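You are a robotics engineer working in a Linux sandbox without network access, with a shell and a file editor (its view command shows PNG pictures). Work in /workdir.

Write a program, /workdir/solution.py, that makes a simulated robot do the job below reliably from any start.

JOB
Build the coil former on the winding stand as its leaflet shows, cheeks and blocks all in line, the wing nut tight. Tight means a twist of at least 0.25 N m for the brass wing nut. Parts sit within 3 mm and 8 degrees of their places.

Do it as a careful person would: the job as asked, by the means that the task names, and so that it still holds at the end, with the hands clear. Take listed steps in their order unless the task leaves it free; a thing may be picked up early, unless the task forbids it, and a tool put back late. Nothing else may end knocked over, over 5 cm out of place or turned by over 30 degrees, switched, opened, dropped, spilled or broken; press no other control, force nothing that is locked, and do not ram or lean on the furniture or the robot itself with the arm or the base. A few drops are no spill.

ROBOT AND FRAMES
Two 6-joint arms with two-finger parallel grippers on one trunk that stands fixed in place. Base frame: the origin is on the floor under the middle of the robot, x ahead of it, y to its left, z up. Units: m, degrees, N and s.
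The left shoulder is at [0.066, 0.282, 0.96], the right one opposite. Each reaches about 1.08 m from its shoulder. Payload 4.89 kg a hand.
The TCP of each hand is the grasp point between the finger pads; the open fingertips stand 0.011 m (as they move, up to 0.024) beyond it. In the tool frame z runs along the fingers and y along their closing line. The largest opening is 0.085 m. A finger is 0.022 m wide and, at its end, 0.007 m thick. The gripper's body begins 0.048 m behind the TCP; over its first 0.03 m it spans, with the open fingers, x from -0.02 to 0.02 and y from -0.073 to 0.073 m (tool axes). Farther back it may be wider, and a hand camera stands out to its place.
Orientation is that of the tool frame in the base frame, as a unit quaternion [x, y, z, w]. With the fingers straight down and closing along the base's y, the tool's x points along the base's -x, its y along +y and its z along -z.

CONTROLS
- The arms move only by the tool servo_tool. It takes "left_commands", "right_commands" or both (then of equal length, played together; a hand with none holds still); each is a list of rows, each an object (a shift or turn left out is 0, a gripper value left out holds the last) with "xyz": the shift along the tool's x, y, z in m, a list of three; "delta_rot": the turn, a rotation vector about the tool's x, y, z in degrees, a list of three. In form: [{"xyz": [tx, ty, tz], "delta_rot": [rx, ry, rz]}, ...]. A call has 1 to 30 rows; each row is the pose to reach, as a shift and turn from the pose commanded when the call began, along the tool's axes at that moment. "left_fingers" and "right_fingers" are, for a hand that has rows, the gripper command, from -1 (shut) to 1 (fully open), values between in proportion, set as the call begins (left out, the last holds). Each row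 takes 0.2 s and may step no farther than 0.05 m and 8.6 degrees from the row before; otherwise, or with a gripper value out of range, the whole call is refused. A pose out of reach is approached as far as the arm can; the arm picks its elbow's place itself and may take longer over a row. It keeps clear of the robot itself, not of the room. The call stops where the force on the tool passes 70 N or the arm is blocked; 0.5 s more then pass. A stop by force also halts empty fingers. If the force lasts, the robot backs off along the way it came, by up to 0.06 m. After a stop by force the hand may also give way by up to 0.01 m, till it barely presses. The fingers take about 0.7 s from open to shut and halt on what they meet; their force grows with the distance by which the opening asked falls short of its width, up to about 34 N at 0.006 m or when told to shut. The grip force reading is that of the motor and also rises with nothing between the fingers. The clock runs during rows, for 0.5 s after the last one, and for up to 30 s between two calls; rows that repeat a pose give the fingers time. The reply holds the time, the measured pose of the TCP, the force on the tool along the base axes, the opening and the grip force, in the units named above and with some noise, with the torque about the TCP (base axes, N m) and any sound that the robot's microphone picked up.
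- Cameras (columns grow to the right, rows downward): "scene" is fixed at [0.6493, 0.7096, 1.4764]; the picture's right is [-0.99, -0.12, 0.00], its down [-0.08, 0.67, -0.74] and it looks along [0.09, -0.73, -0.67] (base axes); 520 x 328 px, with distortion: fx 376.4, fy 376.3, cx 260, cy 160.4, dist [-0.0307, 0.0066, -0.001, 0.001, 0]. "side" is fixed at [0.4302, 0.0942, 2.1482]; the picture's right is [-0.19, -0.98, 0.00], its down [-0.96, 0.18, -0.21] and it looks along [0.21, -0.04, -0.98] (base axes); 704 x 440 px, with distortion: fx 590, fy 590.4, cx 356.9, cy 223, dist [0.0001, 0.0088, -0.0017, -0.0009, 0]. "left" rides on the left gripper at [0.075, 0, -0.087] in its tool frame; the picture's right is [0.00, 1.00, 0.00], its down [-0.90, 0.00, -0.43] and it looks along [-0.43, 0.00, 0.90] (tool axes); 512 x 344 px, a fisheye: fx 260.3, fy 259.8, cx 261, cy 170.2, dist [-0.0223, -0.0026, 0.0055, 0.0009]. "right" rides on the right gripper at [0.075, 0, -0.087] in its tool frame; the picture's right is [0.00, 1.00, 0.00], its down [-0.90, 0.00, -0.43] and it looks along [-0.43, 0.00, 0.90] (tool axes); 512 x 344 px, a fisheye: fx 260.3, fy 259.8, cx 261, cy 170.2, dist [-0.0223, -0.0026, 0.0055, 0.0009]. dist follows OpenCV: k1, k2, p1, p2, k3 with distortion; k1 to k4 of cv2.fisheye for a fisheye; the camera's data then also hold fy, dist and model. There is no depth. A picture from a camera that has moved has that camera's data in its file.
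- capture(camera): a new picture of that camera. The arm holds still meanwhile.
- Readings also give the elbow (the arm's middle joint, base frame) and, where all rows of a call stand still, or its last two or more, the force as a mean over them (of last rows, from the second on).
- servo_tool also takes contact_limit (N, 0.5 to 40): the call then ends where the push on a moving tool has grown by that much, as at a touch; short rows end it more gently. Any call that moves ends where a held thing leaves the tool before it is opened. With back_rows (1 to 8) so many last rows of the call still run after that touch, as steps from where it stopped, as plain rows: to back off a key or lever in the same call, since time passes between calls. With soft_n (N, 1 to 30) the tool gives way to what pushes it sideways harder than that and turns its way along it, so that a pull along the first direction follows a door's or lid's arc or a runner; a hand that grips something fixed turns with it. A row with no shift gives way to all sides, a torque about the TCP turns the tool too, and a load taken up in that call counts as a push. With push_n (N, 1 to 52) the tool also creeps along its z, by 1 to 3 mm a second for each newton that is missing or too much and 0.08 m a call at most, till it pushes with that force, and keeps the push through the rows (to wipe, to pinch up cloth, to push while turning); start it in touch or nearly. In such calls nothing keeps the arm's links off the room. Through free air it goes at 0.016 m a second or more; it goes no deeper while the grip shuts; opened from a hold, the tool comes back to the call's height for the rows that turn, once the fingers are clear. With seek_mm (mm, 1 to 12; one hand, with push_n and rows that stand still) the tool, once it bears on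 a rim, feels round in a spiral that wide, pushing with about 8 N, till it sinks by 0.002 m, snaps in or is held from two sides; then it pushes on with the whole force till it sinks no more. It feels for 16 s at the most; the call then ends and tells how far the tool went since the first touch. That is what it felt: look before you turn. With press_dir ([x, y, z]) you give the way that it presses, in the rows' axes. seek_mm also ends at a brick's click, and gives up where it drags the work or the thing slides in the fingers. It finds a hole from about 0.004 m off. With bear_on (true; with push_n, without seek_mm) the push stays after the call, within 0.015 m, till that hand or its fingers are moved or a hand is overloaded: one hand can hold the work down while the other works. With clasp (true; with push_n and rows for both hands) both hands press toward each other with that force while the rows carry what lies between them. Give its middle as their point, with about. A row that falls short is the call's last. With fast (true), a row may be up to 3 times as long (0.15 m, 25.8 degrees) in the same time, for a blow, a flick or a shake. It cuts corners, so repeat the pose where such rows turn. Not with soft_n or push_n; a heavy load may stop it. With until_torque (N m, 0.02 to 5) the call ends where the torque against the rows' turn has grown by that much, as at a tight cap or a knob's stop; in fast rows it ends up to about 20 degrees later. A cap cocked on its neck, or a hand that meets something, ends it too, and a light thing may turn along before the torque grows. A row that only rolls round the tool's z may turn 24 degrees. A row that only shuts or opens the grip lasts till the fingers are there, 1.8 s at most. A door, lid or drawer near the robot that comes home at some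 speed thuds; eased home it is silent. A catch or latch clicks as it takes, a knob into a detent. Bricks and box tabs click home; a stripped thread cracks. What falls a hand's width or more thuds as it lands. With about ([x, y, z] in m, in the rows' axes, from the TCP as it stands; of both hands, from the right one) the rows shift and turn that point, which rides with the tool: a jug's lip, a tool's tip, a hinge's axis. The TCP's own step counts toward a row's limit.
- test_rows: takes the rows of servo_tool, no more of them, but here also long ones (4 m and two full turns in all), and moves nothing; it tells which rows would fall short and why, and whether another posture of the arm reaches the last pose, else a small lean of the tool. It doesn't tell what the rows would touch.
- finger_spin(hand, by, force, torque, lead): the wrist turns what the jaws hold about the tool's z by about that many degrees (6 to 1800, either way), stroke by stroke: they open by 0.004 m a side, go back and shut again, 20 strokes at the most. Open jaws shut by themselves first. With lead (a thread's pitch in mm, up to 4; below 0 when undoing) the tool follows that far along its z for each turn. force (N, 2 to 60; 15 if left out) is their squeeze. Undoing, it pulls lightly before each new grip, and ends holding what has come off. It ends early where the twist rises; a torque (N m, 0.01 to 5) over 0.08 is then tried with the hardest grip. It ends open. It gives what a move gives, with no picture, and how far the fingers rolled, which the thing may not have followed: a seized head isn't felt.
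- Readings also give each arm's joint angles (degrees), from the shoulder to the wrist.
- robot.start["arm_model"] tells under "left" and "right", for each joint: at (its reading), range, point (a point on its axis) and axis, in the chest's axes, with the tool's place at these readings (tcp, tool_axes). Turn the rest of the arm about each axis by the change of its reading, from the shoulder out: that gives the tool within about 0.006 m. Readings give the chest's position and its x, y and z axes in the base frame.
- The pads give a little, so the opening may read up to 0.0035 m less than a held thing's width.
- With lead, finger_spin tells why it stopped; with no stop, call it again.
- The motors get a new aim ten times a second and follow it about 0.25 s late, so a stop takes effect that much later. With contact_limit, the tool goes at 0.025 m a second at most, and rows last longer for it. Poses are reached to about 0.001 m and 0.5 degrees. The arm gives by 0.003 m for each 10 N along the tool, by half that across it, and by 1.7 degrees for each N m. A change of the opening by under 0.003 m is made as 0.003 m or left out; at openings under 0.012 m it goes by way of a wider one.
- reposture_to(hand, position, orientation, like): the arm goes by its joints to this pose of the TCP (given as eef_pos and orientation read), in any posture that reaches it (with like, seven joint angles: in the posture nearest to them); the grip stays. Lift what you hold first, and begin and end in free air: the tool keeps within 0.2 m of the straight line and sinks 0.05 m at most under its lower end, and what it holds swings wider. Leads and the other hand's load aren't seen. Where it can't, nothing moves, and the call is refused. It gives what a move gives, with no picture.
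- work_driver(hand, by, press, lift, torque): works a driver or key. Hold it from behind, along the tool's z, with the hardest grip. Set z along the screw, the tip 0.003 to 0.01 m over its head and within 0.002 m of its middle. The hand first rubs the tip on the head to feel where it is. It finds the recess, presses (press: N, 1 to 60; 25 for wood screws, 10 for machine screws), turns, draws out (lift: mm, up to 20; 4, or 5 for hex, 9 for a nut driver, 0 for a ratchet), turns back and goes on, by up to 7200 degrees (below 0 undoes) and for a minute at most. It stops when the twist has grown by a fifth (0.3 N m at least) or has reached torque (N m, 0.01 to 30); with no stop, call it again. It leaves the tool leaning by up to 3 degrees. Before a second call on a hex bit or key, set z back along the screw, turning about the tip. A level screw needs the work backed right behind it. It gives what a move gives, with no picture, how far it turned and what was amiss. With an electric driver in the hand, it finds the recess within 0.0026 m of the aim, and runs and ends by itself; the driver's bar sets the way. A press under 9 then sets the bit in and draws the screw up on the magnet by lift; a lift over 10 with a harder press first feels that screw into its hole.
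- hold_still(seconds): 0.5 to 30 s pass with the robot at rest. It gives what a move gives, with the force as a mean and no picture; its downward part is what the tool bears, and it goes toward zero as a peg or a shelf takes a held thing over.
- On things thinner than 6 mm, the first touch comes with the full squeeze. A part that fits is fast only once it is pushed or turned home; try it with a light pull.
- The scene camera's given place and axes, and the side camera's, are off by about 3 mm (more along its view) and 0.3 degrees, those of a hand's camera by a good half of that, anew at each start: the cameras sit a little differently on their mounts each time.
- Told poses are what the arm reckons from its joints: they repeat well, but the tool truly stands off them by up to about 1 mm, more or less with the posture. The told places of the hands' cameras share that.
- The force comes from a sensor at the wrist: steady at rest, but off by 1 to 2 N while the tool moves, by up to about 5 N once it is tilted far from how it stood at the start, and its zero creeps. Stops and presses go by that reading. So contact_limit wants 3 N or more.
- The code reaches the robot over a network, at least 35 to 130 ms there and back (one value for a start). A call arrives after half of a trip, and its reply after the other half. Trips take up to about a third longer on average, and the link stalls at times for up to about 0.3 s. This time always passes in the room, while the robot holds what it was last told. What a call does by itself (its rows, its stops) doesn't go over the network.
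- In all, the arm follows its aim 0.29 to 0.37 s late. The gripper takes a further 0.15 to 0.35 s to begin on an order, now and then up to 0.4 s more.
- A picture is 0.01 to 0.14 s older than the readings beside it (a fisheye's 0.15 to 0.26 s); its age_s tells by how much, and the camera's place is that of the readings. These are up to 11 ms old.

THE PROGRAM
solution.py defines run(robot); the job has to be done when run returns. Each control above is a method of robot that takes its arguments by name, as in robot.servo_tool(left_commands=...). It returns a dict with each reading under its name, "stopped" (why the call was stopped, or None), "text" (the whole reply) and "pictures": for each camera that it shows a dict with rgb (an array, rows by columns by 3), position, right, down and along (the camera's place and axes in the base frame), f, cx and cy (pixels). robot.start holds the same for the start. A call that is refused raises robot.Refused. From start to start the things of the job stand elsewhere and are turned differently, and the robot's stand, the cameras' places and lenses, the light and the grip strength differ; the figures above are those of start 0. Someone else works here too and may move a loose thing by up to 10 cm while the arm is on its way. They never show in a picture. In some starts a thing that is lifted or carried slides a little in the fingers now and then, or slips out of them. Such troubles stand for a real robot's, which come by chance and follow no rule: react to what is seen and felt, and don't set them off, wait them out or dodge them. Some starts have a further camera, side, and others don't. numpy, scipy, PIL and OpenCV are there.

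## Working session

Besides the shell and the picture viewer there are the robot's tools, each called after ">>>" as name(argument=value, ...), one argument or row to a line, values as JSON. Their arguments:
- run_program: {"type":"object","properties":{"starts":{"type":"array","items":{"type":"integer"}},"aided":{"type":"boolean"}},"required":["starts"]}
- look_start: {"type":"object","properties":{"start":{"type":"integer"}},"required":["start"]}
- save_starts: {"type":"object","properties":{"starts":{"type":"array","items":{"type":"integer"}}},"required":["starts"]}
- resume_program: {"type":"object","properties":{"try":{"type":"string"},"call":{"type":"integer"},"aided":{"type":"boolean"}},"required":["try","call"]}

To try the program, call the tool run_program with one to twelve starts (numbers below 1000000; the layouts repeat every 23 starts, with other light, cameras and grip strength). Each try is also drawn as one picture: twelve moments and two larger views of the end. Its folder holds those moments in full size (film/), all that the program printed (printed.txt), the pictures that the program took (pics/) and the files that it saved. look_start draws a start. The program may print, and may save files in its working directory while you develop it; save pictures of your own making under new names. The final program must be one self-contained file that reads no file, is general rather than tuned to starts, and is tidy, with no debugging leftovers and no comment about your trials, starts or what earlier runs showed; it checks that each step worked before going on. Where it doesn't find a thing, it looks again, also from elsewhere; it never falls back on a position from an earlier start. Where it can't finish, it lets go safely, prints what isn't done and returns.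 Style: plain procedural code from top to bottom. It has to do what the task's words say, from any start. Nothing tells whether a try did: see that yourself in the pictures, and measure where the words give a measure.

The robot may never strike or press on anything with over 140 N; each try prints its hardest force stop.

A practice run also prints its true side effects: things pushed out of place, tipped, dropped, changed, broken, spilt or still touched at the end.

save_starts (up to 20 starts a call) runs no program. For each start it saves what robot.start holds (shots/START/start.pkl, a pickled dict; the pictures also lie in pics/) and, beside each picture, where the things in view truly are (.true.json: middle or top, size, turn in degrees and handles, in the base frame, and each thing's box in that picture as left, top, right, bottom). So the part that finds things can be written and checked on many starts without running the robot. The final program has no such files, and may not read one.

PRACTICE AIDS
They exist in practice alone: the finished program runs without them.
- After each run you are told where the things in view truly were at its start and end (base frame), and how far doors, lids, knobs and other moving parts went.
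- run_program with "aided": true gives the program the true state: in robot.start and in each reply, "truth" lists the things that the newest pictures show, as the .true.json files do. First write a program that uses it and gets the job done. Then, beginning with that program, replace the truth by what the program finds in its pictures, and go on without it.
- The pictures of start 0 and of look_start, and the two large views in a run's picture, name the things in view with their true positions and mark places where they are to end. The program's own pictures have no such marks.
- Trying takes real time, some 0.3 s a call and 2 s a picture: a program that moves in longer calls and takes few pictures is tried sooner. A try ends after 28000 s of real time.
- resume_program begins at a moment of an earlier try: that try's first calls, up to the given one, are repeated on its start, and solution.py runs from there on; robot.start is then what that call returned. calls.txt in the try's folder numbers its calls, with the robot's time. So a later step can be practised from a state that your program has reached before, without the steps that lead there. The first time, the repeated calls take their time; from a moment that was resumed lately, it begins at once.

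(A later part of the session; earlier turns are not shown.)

>>> run_program(
  starts=[7026,7014,7022,7033,7003,2042,7021,1739,1133,1032,7012,830],
)

```text
start 7026: the program ran to its end; ended at 826 s after 343 calls; force stops 0; side effects: none; picture: runs/031_start7026/film.png
truly, at the start (base frame, m): large former cheek middle [0.933, 0.322, 0.75], turned -15.0 degrees; large former block middle [0.848, -0.061, 0.736], turned 88.0 degrees; large former cheek middle [0.752, 0.251, 0.75], turned -13.0 degrees; medium former block middle [0.733, 0.085, 0.736], turned 161.0 degrees; medium former cheek middle [0.777, 0.358, 0.75], turned -11.0 degrees; small former block middle [0.66, -0.039, 0.736], turned -174.0 degrees; small former cheek middle [0.908, 0.215, 0.75], turned -9.0 degrees; steel clamp collar middle [0.789, -0.254, 0.735], turned 25.0 degrees; brass wing nut middle [1.025, -0.21, 0.742], turned -115.0 degrees
truly, at the end (base frame, m): large former cheek middle [0.85, 0.06, 0.782], turned -90.0 degrees; large former block middle [0.85, 0.06, 0.791], turned 90.0 degrees; large former cheek middle [0.85, 0.06, 0.8], turned 90.0 degrees; medium former block middle [0.85, 0.059, 0.809], turned -90.0 degrees; medium former cheek middle [0.85, 0.06, 0.818], turned 90.0 degrees; small former block middle [0.85, 0.06, 0.827], turned -90.0 degrees; small former cheek middle [0.85, 0.06, 0.836], turned -91.0 degrees; steel clamp collar middle [0.85, 0.06, 0.844], turned 179.0 degrees; brass wing nut middle [0.85, 0.06, 0.863], turned 81.0 degrees
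truly, parts that move: brown spares mailer left inner wall turns from 90 (shut) to 0 (open) degrees: -0 at the start, -0 to -0 on the way, -0 at the end; brown spares mailer left lid wing turns from 90 (shut) to 0 (open) degrees: 0 at the start, 0 to 0 on the way, 0 at the end; brown spares mailer left wall top turns from 90 (shut) to 0 (open) degrees: -0 at the start, -0 to -0 on the way, -0 at the end; brown spares mailer left outer wall turns from 90 (shut) to 0 (open) degrees: -0 at the start, -0 to -0 on the way, -0 at the end; brown spares mailer left back ear turns from 90 (shut) to 0 (open) degrees: 0 at the start, 0 to 0 on the way, 0 at the end
  touch short -1.3 seen 0.71 [-0.2 -0.6  0. ] 0.5
  on stand wing nut 0.78 <[ -0.2   0.8 128. ] yaw 99.0 tilt 0.1>
  twist 0.49 0
  on stand wing nut 0.80 <[ -0.4   0.9 119.1] yaw 171.1 tilt 0.1>
The coil former is built and its wing nut is tight.
peak twist 0.49 force 7.7 calls 343 looks 43 real 823 cpu 65

start 7014: the program ran to its end; ended at 786 s after 323 calls; force stops 0; side effects: none; picture: runs/031_start7014/film.png
truly, at the start (base frame, m): large former cheek middle [0.876, 0.277, 0.75], turned -7.0 degrees; large former block middle [0.831, -0.378, 0.736], turned -4.0 degrees; large former cheek middle [0.707, 0.181, 0.75], turned -5.0 degrees; medium former block middle [0.773, -0.06, 0.736], turned -79.0 degrees; medium former cheek middle [0.717, 0.29, 0.75], turned -3.0 degrees; small former block middle [0.783, -0.233, 0.736], turned 48.0 degrees; small former cheek middle [0.867, 0.167, 0.75], turned -1.0 degrees; steel clamp collar middle [0.764, 0.045, 0.735], turned 98.0 degrees; brass wing nut middle [0.678, -0.268, 0.742], turned -71.0 degrees; ribbed parts board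 middle [0.792, 0.229, 0.739], turned -95.0 degrees
truly, at the end (base frame, m): large former cheek middle [0.85, 0.01, 0.782], turned -90.0 degrees; large former block middle [0.85, 0.01, 0.791], turned -90.0 degrees; large former cheek middle [0.85, 0.01, 0.8], turned 90.0 degrees; medium former block middle [0.85, 0.01, 0.809], turned -90.0 degrees; medium former cheek middle [0.85, 0.01, 0.818], turned 90.0 degrees; small former block middle [0.85, 0.009, 0.827], turned 90.0 degrees; small former cheek middle [0.85, 0.009, 0.836], turned 90.0 degrees; steel clamp collar middle [0.85, 0.01, 0.844], turned -39.0 degrees; brass wing nut middle [0.85, 0.01, 0.863], turned 122.0 degrees
truly, parts that move: brown spares mailer left inner wall turns from 90 (shut) to 0 (open) degrees: -0 at the start, -0 to -0 on the way, -0 at the end; brown spares mailer left wall top turns from 90 (shut) to 0 (open) degrees: -0 at the start, -0 to -0 on the way, -0 at the end; brown spares mailer left back ear turns from 90 (shut) to 0 (open) degrees: 0 at the start, 0 to 0 on the way, 0 at the end; brown spares mailer left outer wall turns from 90 (shut) to 0 (open) degrees: -0 at the start, -0 to -0 on the way, -0 at the end; brown spares mailer left lid wing turns from 90 (shut) to 0 (open) degrees: 0 at the start, 0 to 0 on the way, 0 at the end; brown spares mailer left front ear turns from 90 (shut) to 0 (open) degrees: -0 at the start, -0 to -0 on the way, -0 at the end
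  * relocate ['medium block'] 122
  touch short -1.3 seen 0.88 [0.1 0.2 0. ] 0.2
  on stand wing nut 0.81 <[  0.4   0.  128.6] yaw 98.7 tilt 0.0>
  twist 0.57 2
  on stand wing nut 0.85 <[  0.5   0.  119.4] yaw 32.0 tilt 0.1>
The coil former is built and its wing nut is tight.
peak twist 0.56 force 9.4 calls 323 looks 43 real 797 cpu 71

start 7022: the program ran to its end; ended at 761 s after 311 calls; force stops 0; side effects: none; picture: runs/031_start7022/film.png
truly, at the start (base frame, m): large former cheek middle [0.84, 0.351, 0.75], turned 17.0 degrees; large former block middle [0.717, -0.313, 0.736], turned 172.0 degrees; large former cheek middle [0.724, 0.195, 0.75], turned 19.0 degrees; medium former block middle [0.674, 0.009, 0.736], turned 48.0 degrees; medium former cheek middle [0.689, 0.3, 0.75], turned 21.0 degrees; small former block middle [1.007, -0.317, 0.736], turned 114.0 degrees; small former cheek middle [0.875, 0.247, 0.75], turned 23.0 degrees; steel clamp collar middle [0.971, -0.119, 0.735], turned -150.0 degrees; brass wing nut middle [0.75, -0.133, 0.742], turned -17.0 degrees
truly, at the end (base frame, m): large former cheek middle [0.85, 0.06, 0.782], turned 90.0 degrees; large former block middle [0.85, 0.06, 0.791], turned 90.0 degrees; large former cheek middle [0.85, 0.06, 0.8], turned 90.0 degrees; medium former block middle [0.85, 0.06, 0.809], turned -90.0 degrees; medium former cheek middle [0.85, 0.06, 0.818], turned 90.0 degrees; small former block middle [0.85, 0.06, 0.827], turned -90.0 degrees; small former cheek middle [0.85, 0.06, 0.836], turned -90.0 degrees; steel clamp collar middle [0.85, 0.06, 0.844], turned -114.0 degrees; brass wing nut middle [0.85, 0.06, 0.863], turned 170.0 degrees
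truly, parts that move: brown spares mailer left inner wall turns from 90 (shut) to 0 (open) degrees: -0 at the start, -0 to -0 on the way, -0 at the end; brown spares mailer left wall top turns from 90 (shut) to 0 (open) degrees: -0 at the start, -0 to -0 on the way, -0 at the end; brown spares mailer left outer wall turns from 90 (shut) to 0 (open) degrees: -0 at the start, -0 to -0 on the way, -0 at the end; brown spares mailer left front ear turns from 90 (shut) to 0 (open) degrees: -0 at the start, -0 to -0 on the way, -0 at the end; brown spares mailer left back ear turns from 90 (shut) to 0 (open) degrees: 0 at the start, 0 to 0 on the way, 0 at the end; brown spares mailer left lid wing turns from 90 (shut) to 0 (open) degrees: 0 at the start, 0 to 0 on the way, 0 at the end
  touch short 0.0 seen 0.75 [-0.2  0.1 -0.1] 0.2
  on stand wing nut 0.87 <[  0.3   0.4 128.6] yaw 99.2 tilt 0.1>
  twist 0.5 1
  on stand wing nut 0.89 <[  0.2   0.5 119.5] yaw 79.6 tilt 0.1>
The coil former is built and its wing nut is tight.
peak twist 0.51 force 4.1 calls 311 looks 41 real 789 cpu 65

start 7033: the program ran to its end; ended at 757 s after 320 calls; force stops 0; side effects: none; picture: runs/031_start7033/film.png
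truly, at the start (base frame, m): large former cheek middle [0.923, 0.231, 0.75], turned -5.0 degrees; large former block middle [0.894, -0.252, 0.736], turned 4.0 degrees; large former cheek middle [0.757, 0.13, 0.75], turned -3.0 degrees; medium former block middle [0.931, -0.156, 0.736], turned 109.0 degrees; medium former cheek middle [0.763, 0.24, 0.75], turned -1.0 degrees; small former block middle [0.694, -0.093, 0.736], turned -27.0 degrees; small former cheek middle [0.916, 0.121, 0.75], turned 1.0 degrees; steel clamp collar middle [0.841, -0.434, 0.735], turned -150.0 degrees; brass wing nut middle [0.717, -0.185, 0.742], turned 37.0 degrees
truly, at the end (base frame, m): large former cheek middle [0.85, -0.091, 0.782], turned -90.0 degrees; large former block middle [0.85, -0.091, 0.791], turned 90.0 degrees; large former cheek middle [0.85, -0.09, 0.8], turned 90.0 degrees; medium former block middle [0.85, -0.09, 0.809], turned 90.0 degrees; medium former cheek middle [0.85, -0.09, 0.818], turned 90.0 degrees; small former block middle [0.85, -0.091, 0.827], turned -90.0 degrees; small former cheek middle [0.85, -0.09, 0.836], turned -90.0 degrees; steel clamp collar middle [0.85, -0.09, 0.844], turned -174.0 degrees; brass wing nut middle [0.85, -0.09, 0.863], turned 127.0 degrees
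truly, parts that move: brown spares mailer left inner wall turns from 90 (shut) to 0 (open) degrees: -0 at the start, -0 to -0 on the way, -0 at the end; brown spares mailer left back ear turns from 90 (shut) to 0 (open) degrees: 0 at the start, 0 to 0 on the way, 0 at the end; brown spares mailer left outer wall turns from 90 (shut) to 0 (open) degrees: -0 at the start, -0 to -0 on the way, -0 at the end; brown spares mailer left lid wing turns from 90 (shut) to 0 (open) degrees: 0 at the start, 0 to 0 on the way, 0 at the end; brown spares mailer left front ear turns from 90 (shut) to 0 (open) degrees: -0 at the start, -0 to -0 on the way, -0 at the end; brown spares mailer left wall top turns from 90 (shut) to 0 (open) degrees: -0 at the start, -0 to -0 on the way, -0 at the end
  touch short 0.9 seen 0.76 [-0.6  0.5 -0. ] 0.7
  on stand wing nut 0.68 <[  0.5   0.4 128.4] yaw 99.7 tilt 0.2>
  twist 0.56 0
  on stand wing nut 0.75 <[  0.6   0.2 119.2] yaw 37.6 tilt 0.0>
The coil former is built and its wing nut is tight.
peak twist 0.54 force 5.2 calls 320 looks 43 real 780 cpu 67

start 7003: the program ran to its end; ended at 810 s after 338 calls; force stops 0; side effects: none; picture: runs/031_start7003/film.png
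truly, at the start (base frame, m): large former cheek middle [0.933, 0.322, 0.75], turned -15.0 degrees; large former block middle [0.848, -0.06, 0.736], turned 88.0 degrees; large former cheek middle [0.752, 0.251, 0.75], turned -13.0 degrees; medium former block middle [0.733, 0.085, 0.736], turned 161.0 degrees; medium former cheek middle [0.777, 0.358, 0.75], turned -11.0 degrees; small former block middle [0.66, -0.039, 0.736], turned -174.0 degrees; small former cheek middle [0.908, 0.215, 0.75], turned -9.0 degrees; steel clamp collar middle [0.789, -0.254, 0.735], turned 25.0 degrees; brass wing nut middle [1.025, -0.209, 0.742], turned -115.0 degrees
truly, at the end (base frame, m): large former cheek middle [0.85, 0.06, 0.782], turned -90.0 degrees; large former block middle [0.85, 0.06, 0.791], turned 90.0 degrees; large former cheek middle [0.85, 0.06, 0.8], turned 90.0 degrees; medium former block middle [0.85, 0.06, 0.809], turned -90.0 degrees; medium former cheek middle [0.85, 0.06, 0.818], turned 90.0 degrees; small former block middle [0.85, 0.06, 0.827], turned -90.0 degrees; small former cheek middle [0.85, 0.06, 0.836], turned -90.0 degrees; steel clamp collar middle [0.85, 0.06, 0.844], turned -73.0 degrees; brass wing nut middle [0.85, 0.06, 0.863], turned 170.0 degrees
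truly, parts that move: brown spares mailer left inner wall turns from 90 (shut) to 0 (open) degrees: -0 at the start, -0 to -0 on the way, -0 at the end; brown spares mailer left lid wing turns from 90 (shut) to 0 (open) degrees: 0 at the start, 0 to 0 on the way, 0 at the end; brown spares mailer left wall top turns from 90 (shut) to 0 (open) degrees: -0 at the start, -0 to -0 on the way, -0 at the end; brown spares mailer left outer wall turns from 90 (shut) to 0 (open) degrees: -0 at the start, -0 to -0 on the way, -0 at the end; brown spares mailer left back ear turns from 90 (shut) to 0 (open) degrees: 0 at the start, 0 to 0 on the way, 0 at the end
  * relocate ['small block'] 173
  touch short -0.5 seen 0.72 [-0.2  0.1  0. ] 0.2
  on stand wing nut 0.85 <[  0.4   0.5 127.7] yaw 98.8 tilt 0.1>
  twist 0.51 0
  on stand wing nut 0.82 <[  0.3   0.4 119.2] yaw 80.2 tilt 0.1>
The coil former is built and its wing nut is tight.
peak twist 0.49 force 7.1 calls 338 looks 48 real 798 cpu 67

start 2042: the program ran to its end; ended at 829 s after 341 calls; force stops 0; side effects: none; picture: runs/031_start2042/film.png
truly, at the start (base frame, m): large former cheek middle [0.923, 0.231, 0.75], turned -5.0 degrees; large former block middle [0.894, -0.252, 0.736], turned 4.0 degrees; large former cheek middle [0.757, 0.13, 0.75], turned -3.0 degrees; medium former block middle [0.931, -0.156, 0.736], turned 109.0 degrees; medium former cheek middle [0.763, 0.24, 0.75], turned -1.0 degrees; small former block middle [0.694, -0.093, 0.736], turned -27.0 degrees; small former cheek middle [0.916, 0.121, 0.75], turned 1.0 degrees; steel clamp collar middle [0.841, -0.434, 0.735], turned -150.0 degrees; brass wing nut middle [0.717, -0.185, 0.742], turned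 37.0 degrees
truly, at the end (base frame, m): large former cheek middle [0.85, -0.09, 0.782], turned -90.0 degrees; large former block middle [0.85, -0.091, 0.791], turned 90.0 degrees; large former cheek middle [0.85, -0.09, 0.8], turned 90.0 degrees; medium former block middle [0.85, -0.09, 0.809], turned 90.0 degrees; medium former cheek middle [0.85, -0.09, 0.818], turned 90.0 degrees; small former block middle [0.85, -0.09, 0.827], turned -90.0 degrees; small former cheek middle [0.85, -0.09, 0.836], turned -91.0 degrees; steel clamp collar middle [0.85, -0.09, 0.844], turned -175.0 degrees; brass wing nut middle [0.85, -0.09, 0.863], turned 118.0 degrees
truly, parts that move: brown spares mailer left inner wall turns from 90 (shut) to 0 (open) degrees: -0 at the start, -0 to -0 on the way, -0 at the end; brown spares mailer left wall top turns from 90 (shut) to 0 (open) degrees: -0 at the start, -0 to -0 on the way, -0 at the end; brown spares mailer left back ear turns from 90 (shut) to 0 (open) degrees: 0 at the start, 0 to 0 on the way, 0 at the end; brown spares mailer left outer wall turns from 90 (shut) to 0 (open) degrees: -0 at the start, -0 to -0 on the way, -0 at the end
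  !! call 135 ['stopped in row 5 (right hand): the held ']
  * put_down ['right'] 136
  * relocate ['medium block'] 140
  touch short -2.3 seen 0.77 [-0.2 -0.5  0. ] 0.1
  on stand wing nut 0.71 <[ -0.2   0.3 130.3] yaw 99.4 tilt 0.1>
  twist 0.51 0
  on stand wing nut 0.80 <[  0.    0.1 120.9] yaw 27.3 tilt 0.1>
The coil former is built and its wing nut is tight.
peak twist 0.51 force 8.6 calls 341 looks 45 real 811 cpu 69

start 7021: the program ran to its end; ended at 838 s after 346 calls; force stops 0; side effects: none; picture: runs/031_start7021/film.png
truly, at the start (base frame, m): large former cheek middle [0.864, 0.328, 0.75], turned 22.0 degrees; large former block middle [0.771, -0.363, 0.736], turned 10.0 degrees; large former cheek middle [0.761, 0.163, 0.75], turned 24.0 degrees; medium former block middle [0.777, 0.013, 0.736], turned -89.0 degrees; medium former cheek middle [0.717, 0.264, 0.75], turned 26.0 degrees; small former block middle [0.947, -0.082, 0.736], turned -131.0 degrees; small former cheek middle [0.908, 0.227, 0.75], turned 28.0 degrees; steel clamp collar middle [0.711, -0.166, 0.735], turned 29.0 degrees; brass wing nut middle [0.658, -0.257, 0.742], turned 39.0 degrees; ribbed parts board middle [0.812, 0.246, 0.739], turned -66.0 degrees
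truly, at the end (base frame, m): large former cheek middle [0.85, 0.01, 0.782], turned -90.0 degrees; large former block middle [0.85, 0.01, 0.791], turned -90.0 degrees; large former cheek middle [0.85, 0.01, 0.8], turned 90.0 degrees; medium former block middle [0.85, 0.01, 0.809], turned -90.0 degrees; medium former cheek middle [0.85, 0.01, 0.818], turned 91.0 degrees; small former block middle [0.85, 0.01, 0.827], turned -90.0 degrees; small former cheek middle [0.85, 0.01, 0.836], turned -90.0 degrees; steel clamp collar middle [0.85, 0.01, 0.844], turned 18.0 degrees; brass wing nut middle [0.85, 0.01, 0.863], turned 168.0 degrees
truly, parts that move: brown spares mailer left inner wall turns from 90 (shut) to 0 (open) degrees: -0 at the start, -0 to -0 on the way, -0 at the end; brown spares mailer left wall top turns from 90 (shut) to 0 (open) degrees: -0 at the start, -0 to -0 on the way, -0 at the end; brown spares mailer left outer wall turns from 90 (shut) to 0 (open) degrees: -0 at the start, -0 to -0 on the way, -0 at the end; brown spares mailer left back ear turns from 90 (shut) to 0 (open) degrees: 0 at the start, 0 to 0 on the way, 0 at the end; brown spares mailer left front ear turns from 90 (shut) to 0 (open) degrees: -0 at the start, -0 to -0 on the way, -0 at the end
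  * relocate ['medium block'] 127
  * drag ['medium block'] 127
  touch short 0.0 seen 0.78 [-0.  0.  2.] 1.1
  touch short 0.3 seen 0.78 [0.  0.2 0. ] 0.2
  on stand wing nut 0.71 <[  0.4  -0.  128.2] yaw 99.8 tilt 0.1>
  twist 0.65 9
  on stand wing nut 0.75 <[  0.3   0.  120.7] yaw 77.6 tilt 0.0>
The coil former is built and its wing nut is tight.
peak twist 0.66 force 6.7 calls 346 looks 46 real 836 cpu 78

start 1739: the program ran to its end; ended at 4519 s after 2083 calls; force stops 0; side effects: none; picture: runs/031_start1739/film.png
truly, at the start (base frame, m): large former cheek middle [0.9, 0.142, 0.75], turned 3.0 degrees; large former block middle [0.783, -0.262, 0.736], turned 13.0 degrees; large former cheek middle [0.75, 0.019, 0.75], turned 5.0 degrees; medium former block middle [0.676, -0.235, 0.736], turned -112.0 degrees; medium former cheek middle [0.74, 0.128, 0.75], turned 7.0 degrees; small former block middle [0.768, -0.399, 0.736], turned -26.0 degrees; small former cheek middle [0.909, 0.033, 0.75], turned 9.0 degrees; steel clamp collar middle [0.933, -0.163, 0.735], turned 77.0 degrees; brass wing nut middle [0.817, -0.174, 0.742], turned -6.0 degrees
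truly, at the end (base frame, m): large former cheek middle [0.85, -0.09, 0.782], turned 90.0 degrees; large former block middle [0.85, -0.091, 0.791], turned -90.0 degrees; large former cheek middle [0.85, -0.09, 0.8], turned -90.0 degrees; medium former block middle [0.85, -0.091, 0.809], turned 90.0 degrees; medium former cheek middle [0.85, -0.091, 0.818], turned -90.0 degrees; small former block middle [0.85, -0.09, 0.827], turned -90.0 degrees; small former cheek middle [0.85, -0.09, 0.836], turned -90.0 degrees; steel clamp collar middle [0.85, -0.09, 0.844], turned -151.0 degrees; brass wing nut middle [0.889, 0.108, 0.752], turned -94.0 degrees
truly, parts that move: brown spares mailer left inner wall turns from 90 (shut) to 0 (open) degrees: -0 at the start, -0 to -0 on the way, -0 at the end; brown spares mailer left wall top turns from 90 (shut) to 0 (open) degrees: -0 at the start, -0 to -0 on the way, -0 at the end; brown spares mailer left outer wall turns from 90 (shut) to 0 (open) degrees: -0 at the start, -0 to -0 on the way, -0 at the end; brown spares mailer left back ear turns from 90 (shut) to 0 (open) degrees: 0 at the start, 0 to 0 on the way, 0 at the end; brown spares mailer left front ear turns from 90 (shut) to 0 (open) degrees: -0 at the start, -0 to -0 on the way, -0 at the end
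  * put_down ['left'] 225
  * put_down ['right'] 302
  * put_down ['left'] 466
  * put_down ['right'] 546
  * put_down ['right'] 621
  * put_down ['right'] 695
  * put_down ['left'] 854
  * put_down ['right'] 931
  * put_down ['right'] 1005
  * put_down ['right'] 1079
  * put_down ['right'] 1153
  * put_down ['right'] 1227
  * put_down ['right'] 1301
  * put_down ['right'] 1375
  * put_down ['right'] 1449
  * put_down ['right'] 1576
  * put_down ['right'] 1630
  * put_down ['right'] 1689
  * put_down ['right'] 1752
  * put_down ['right'] 1837
  * put_down ['right'] 1907
  * relocate ['collar'] 1915
  * put_down ['right'] 1988
  touch short 2.7 seen 0.77 [0.4 1.1 0. ] 0.7
Stopped: the wing nut is nowhere to be seen. Not done: mounting the wing nut, tightening the wing nut.
peak twist 0.3 force 10.1 calls 2083 looks 198 real 4460 cpu 149

start 1133: the program ran to its end; ended at 849 s after 347 calls; force stops 0; side effects: none; picture: runs/031_start1133/film.png
truly, at the start (base frame, m): large former cheek middle [0.864, 0.328, 0.75], turned 22.0 degrees; large former block middle [0.771, -0.363, 0.736], turned 10.0 degrees; large former cheek middle [0.761, 0.163, 0.75], turned 24.0 degrees; medium former block middle [0.777, 0.013, 0.736], turned -89.0 degrees; medium former cheek middle [0.717, 0.264, 0.75], turned 26.0 degrees; small former block middle [0.946, -0.083, 0.736], turned -131.0 degrees; small former cheek middle [0.908, 0.227, 0.75], turned 28.0 degrees; steel clamp collar middle [0.711, -0.167, 0.735], turned 29.0 degrees; brass wing nut middle [0.658, -0.258, 0.742], turned 39.0 degrees; ribbed parts board middle [0.812, 0.245, 0.739], turned -66.0 degrees
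truly, at the end (base frame, m): large former cheek middle [0.85, 0.01, 0.782], turned -90.0 degrees; large former block middle [0.85, 0.01, 0.791], turned -90.0 degrees; large former cheek middle [0.85, 0.01, 0.8], turned 90.0 degrees; medium former block middle [0.85, 0.01, 0.809], turned -90.0 degrees; medium former cheek middle [0.85, 0.01, 0.818], turned 90.0 degrees; small former block middle [0.85, 0.009, 0.827], turned -90.0 degrees; small former cheek middle [0.85, 0.01, 0.836], turned -90.0 degrees; steel clamp collar middle [0.85, 0.01, 0.844], turned 50.0 degrees; brass wing nut middle [0.85, 0.01, 0.863], turned 114.0 degrees
truly, parts that move: brown spares mailer left inner wall turns from 90 (shut) to 0 (open) degrees: -0 at the start, -0 to -0 on the way, -0 at the end; brown spares mailer left wall top turns from 90 (shut) to 0 (open) degrees: -0 at the start, -0 to -0 on the way, -0 at the end; brown spares mailer left outer wall turns from 90 (shut) to 0 (open) degrees: -0 at the start, -0 to -0 on the way, -0 at the end; brown spares mailer left back ear turns from 90 (shut) to 0 (open) degrees: 0 at the start, 0 to 0 on the way, 0 at the end; brown spares mailer left front ear turns from 90 (shut) to 0 (open) degrees: -0 at the start, -0 to -0 on the way, -0 at the end
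  * relocate ['medium block'] 129
  * drag ['medium block'] 129
  * relocate ['small block'] 172
  touch short -1.1 seen 0.84 [-0.2  0.4  1.7] 0.0
  touch short 0.3 seen 0.85 [-0.5  0.1  0. ] 0.2
  on stand wing nut 0.81 <[ -0.3   0.5 129. ] yaw 100.1 tilt 0.1>
  twist 0.55 0
  on stand wing nut 0.80 <[ -0.2   0.5 119.3] yaw 24.5 tilt 0.0>
The coil former is built and its wing nut is tight.
peak twist 0.51 force 8.1 calls 347 looks 48 real 842 cpu 77

start 1032: the program ran to its end; ended at 775 s after 324 calls; force stops 0; side effects: none; picture: runs/031_start1032/film.png
truly, at the start (base frame, m): large former cheek middle [0.38, 0.139, 0.75], turned 72.0 degrees; large former block middle [0.621, -0.088, 0.736], turned -162.0 degrees; large former cheek middle [0.44, -0.046, 0.75], turned 74.0 degrees; medium former block middle [0.772, 0.176, 0.736], turned 90.0 degrees; medium former cheek middle [0.335, -0.015, 0.75], turned 76.0 degrees; small former block middle [0.733, -0.068, 0.736], turned 28.0 degrees; small former cheek middle [0.485, 0.108, 0.75], turned 78.0 degrees; steel clamp collar middle [0.768, 0.047, 0.735], turned -113.0 degrees; brass wing nut middle [0.926, 0.036, 0.742], turned 135.0 degrees; coil former leaflet middle [0.587, 0.37, 0.863], turned 6.0 degrees; ribbed parts board middle [0.41, 0.046, 0.739], turned -16.0 degrees
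truly, at the end (base frame, m): large former cheek middle [0.64, 0.099, 0.782], turned 180.0 degrees; large former block middle [0.64, 0.099, 0.791], turned 180.0 degrees; large former cheek middle [0.64, 0.1, 0.8], turned 0.0 degrees; medium former block middle [0.64, 0.1, 0.809], turned -180.0 degrees; medium former cheek middle [0.64, 0.1, 0.818], turned -180.0 degrees; small former block middle [0.64, 0.1, 0.827], turned 0.0 degrees; small former cheek middle [0.64, 0.1, 0.836], turned -180.0 degrees; steel clamp collar middle [0.64, 0.1, 0.844], turned 175.0 degrees; brass wing nut middle [0.64, 0.1, 0.863], turned 151.0 degrees; coil former leaflet middle [0.587, 0.37, 0.863], turned 6.0 degrees
truly, parts that move: brown spares mailer left inner wall turns from 90 (shut) to 0 (open) degrees: -0 at the start, -0 to -0 on the way, -0 at the end; brown spares mailer left wall top turns from 90 (shut) to 0 (open) degrees: -0 at the start, -0 to -0 on the way, -0 at the end; brown spares mailer left outer wall turns from 90 (shut) to 0 (open) degrees: -0 at the start, -0 to -0 on the way, -0 at the end
  * put_down ['right'] 213
  touch short 1.9 seen 0.78 [ 0.3 -0.1 -0. ] 0.3
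  on stand wing nut 0.76 <[  0.2  -0.3 128.7] yaw 39.1 tilt 0.3>
  twist 0.75 2
  on stand wing nut 0.79 <[  0.1  -0.1 119.3] yaw 150.8 tilt 0.1>
The coil former is built and its wing nut is tight.
peak twist 0.75 force 6.2 calls 324 looks 45 real 811 cpu 64

start 7012: the program ran to its end; ended at 848 s after 363 calls; force stops 0; side effects: none; picture: runs/031_start7012/film.png
truly, at the start (base frame, m): large former cheek middle [0.38, 0.139, 0.75], turned 72.0 degrees; large former block middle [0.621, -0.088, 0.736], turned -162.0 degrees; large former cheek middle [0.44, -0.046, 0.75], turned 74.0 degrees; medium former block middle [0.772, 0.176, 0.736], turned 90.0 degrees; medium former cheek middle [0.335, -0.015, 0.75], turned 76.0 degrees; small former block middle [0.733, -0.068, 0.736], turned 28.0 degrees; small former cheek middle [0.485, 0.108, 0.75], turned 78.0 degrees; steel clamp collar middle [0.768, 0.047, 0.735], turned -113.0 degrees; brass wing nut middle [0.926, 0.036, 0.742], turned 135.0 degrees; coil former leaflet middle [0.587, 0.37, 0.863], turned 6.0 degrees; ribbed parts board middle [0.41, 0.046, 0.739], turned -16.0 degrees
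truly, at the end (base frame, m): large former cheek middle [0.64, 0.1, 0.782], turned 180.0 degrees; large former block middle [0.64, 0.1, 0.791], turned 180.0 degrees; large former cheek middle [0.64, 0.1, 0.8], turned 0.0 degrees; medium former block middle [0.64, 0.1, 0.809], turned 180.0 degrees; medium former cheek middle [0.64, 0.1, 0.818], turned -180.0 degrees; small former block middle [0.64, 0.1, 0.827], turned -180.0 degrees; small former cheek middle [0.64, 0.1, 0.836], turned -180.0 degrees; steel clamp collar middle [0.64, 0.1, 0.844], turned -174.0 degrees; brass wing nut middle [0.64, 0.1, 0.863], turned -180.0 degrees; coil former leaflet middle [0.587, 0.37, 0.863], turned 6.0 degrees
truly, parts that move: brown spares mailer left inner wall turns from 90 (shut) to 0 (open) degrees: -0 at the start, -0 to -0 on the way, -0 at the end; brown spares mailer left wall top turns from 90 (shut) to 0 (open) degrees: -0 at the start, -0 to -0 on the way, -0 at the end; brown spares mailer left outer wall turns from 90 (shut) to 0 (open) degrees: -0 at the start, -0 to -0 on the way, -0 at the end
  !! call 139 ['heard: thud', 'stopped in row 5 (left hand): the held t']
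  * put_down ['left'] 140
  * relocate ['medium block'] 144
  * put_down ['right'] 253
  touch short 2.6 seen 0.86 [-0.1 -0.4 -0. ] 0.3
  on stand wing nut 0.86 <[  0.5   0.4 129.2] yaw 61.1 tilt 0.0>
  twist 0.77 2
  on stand wing nut 0.86 <[  0.3   0.5 120.5] yaw 0.0 tilt 0.1>
The coil former is built and its wing nut is tight.
peak twist 0.77 force 4.2 calls 363 looks 49 real 864 cpu 65

start 830: the program ran to its end; ended at 837 s after 348 calls; force stops 0; side effects: none; picture: runs/031_start830/film.png
truly, at the start (base frame, m): large former cheek middle [0.914, 0.276, 0.75], turned -15.0 degrees; large former block middle [0.847, -0.109, 0.736], turned 28.0 degrees; large former cheek middle [0.733, 0.205, 0.75], turned -13.0 degrees; medium former block middle [0.895, -0.393, 0.736], turned -166.0 degrees; medium former cheek middle [0.758, 0.312, 0.75], turned -11.0 degrees; small former block middle [0.883, -0.227, 0.736], turned -47.0 degrees; small former cheek middle [0.889, 0.169, 0.75], turned -9.0 degrees; steel clamp collar middle [0.733, -0.052, 0.735], turned -76.0 degrees; brass wing nut middle [0.8, -0.281, 0.742], turned -76.0 degrees
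truly, at the end (base frame, m): large former cheek middle [0.85, 0.01, 0.782], turned -90.0 degrees; large former block middle [0.85, 0.01, 0.791], turned -90.0 degrees; large former cheek middle [0.85, 0.01, 0.8], turned 90.0 degrees; medium former block middle [0.85, 0.01, 0.809], turned -90.0 degrees; medium former cheek middle [0.85, 0.01, 0.818], turned 90.0 degrees; small former block middle [0.85, 0.01, 0.827], turned 89.0 degrees; small former cheek middle [0.85, 0.01, 0.836], turned -91.0 degrees; steel clamp collar middle [0.85, 0.01, 0.844], turned 141.0 degrees; brass wing nut middle [0.85, 0.01, 0.863], turned 123.0 degrees
truly, parts that move: brown spares mailer left inner wall turns from 90 (shut) to 0 (open) degrees: -0 at the start, -0 to -0 on the way, -0 at the end; brown spares mailer left wall top turns from 90 (shut) to 0 (open) degrees: -0 at the start, -0 to -0 on the way, -0 at the end; brown spares mailer left outer wall turns from 90 (shut) to 0 (open) degrees: -0 at the start, -0 to -0 on the way, -0 at the end; brown spares mailer left back ear turns from 90 (shut) to 0 (open) degrees: 0 at the start, 0 to 0 on the way, 0 at the end; brown spares mailer left lid wing turns from 90 (shut) to 0 (open) degrees: 0 at the start, 0 to 0 on the way, 0 at the end
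  * relocate ['collar'] 219
  touch short -0.4 seen 0.85 [-0.2  0.8 -0. ] 0.4
  on stand wing nut 0.79 <[ -0.    0.6 129. ] yaw 99.6 tilt 0.1>
  twist 0.52 0
  on stand wing nut 0.78 <[  0.1   0.8 120. ] yaw 32.6 tilt 0.0>
The coil former is built and its wing nut is tight.
peak twist 0.53 force 6.1 calls 348 looks 47 real 816 cpu 76
```

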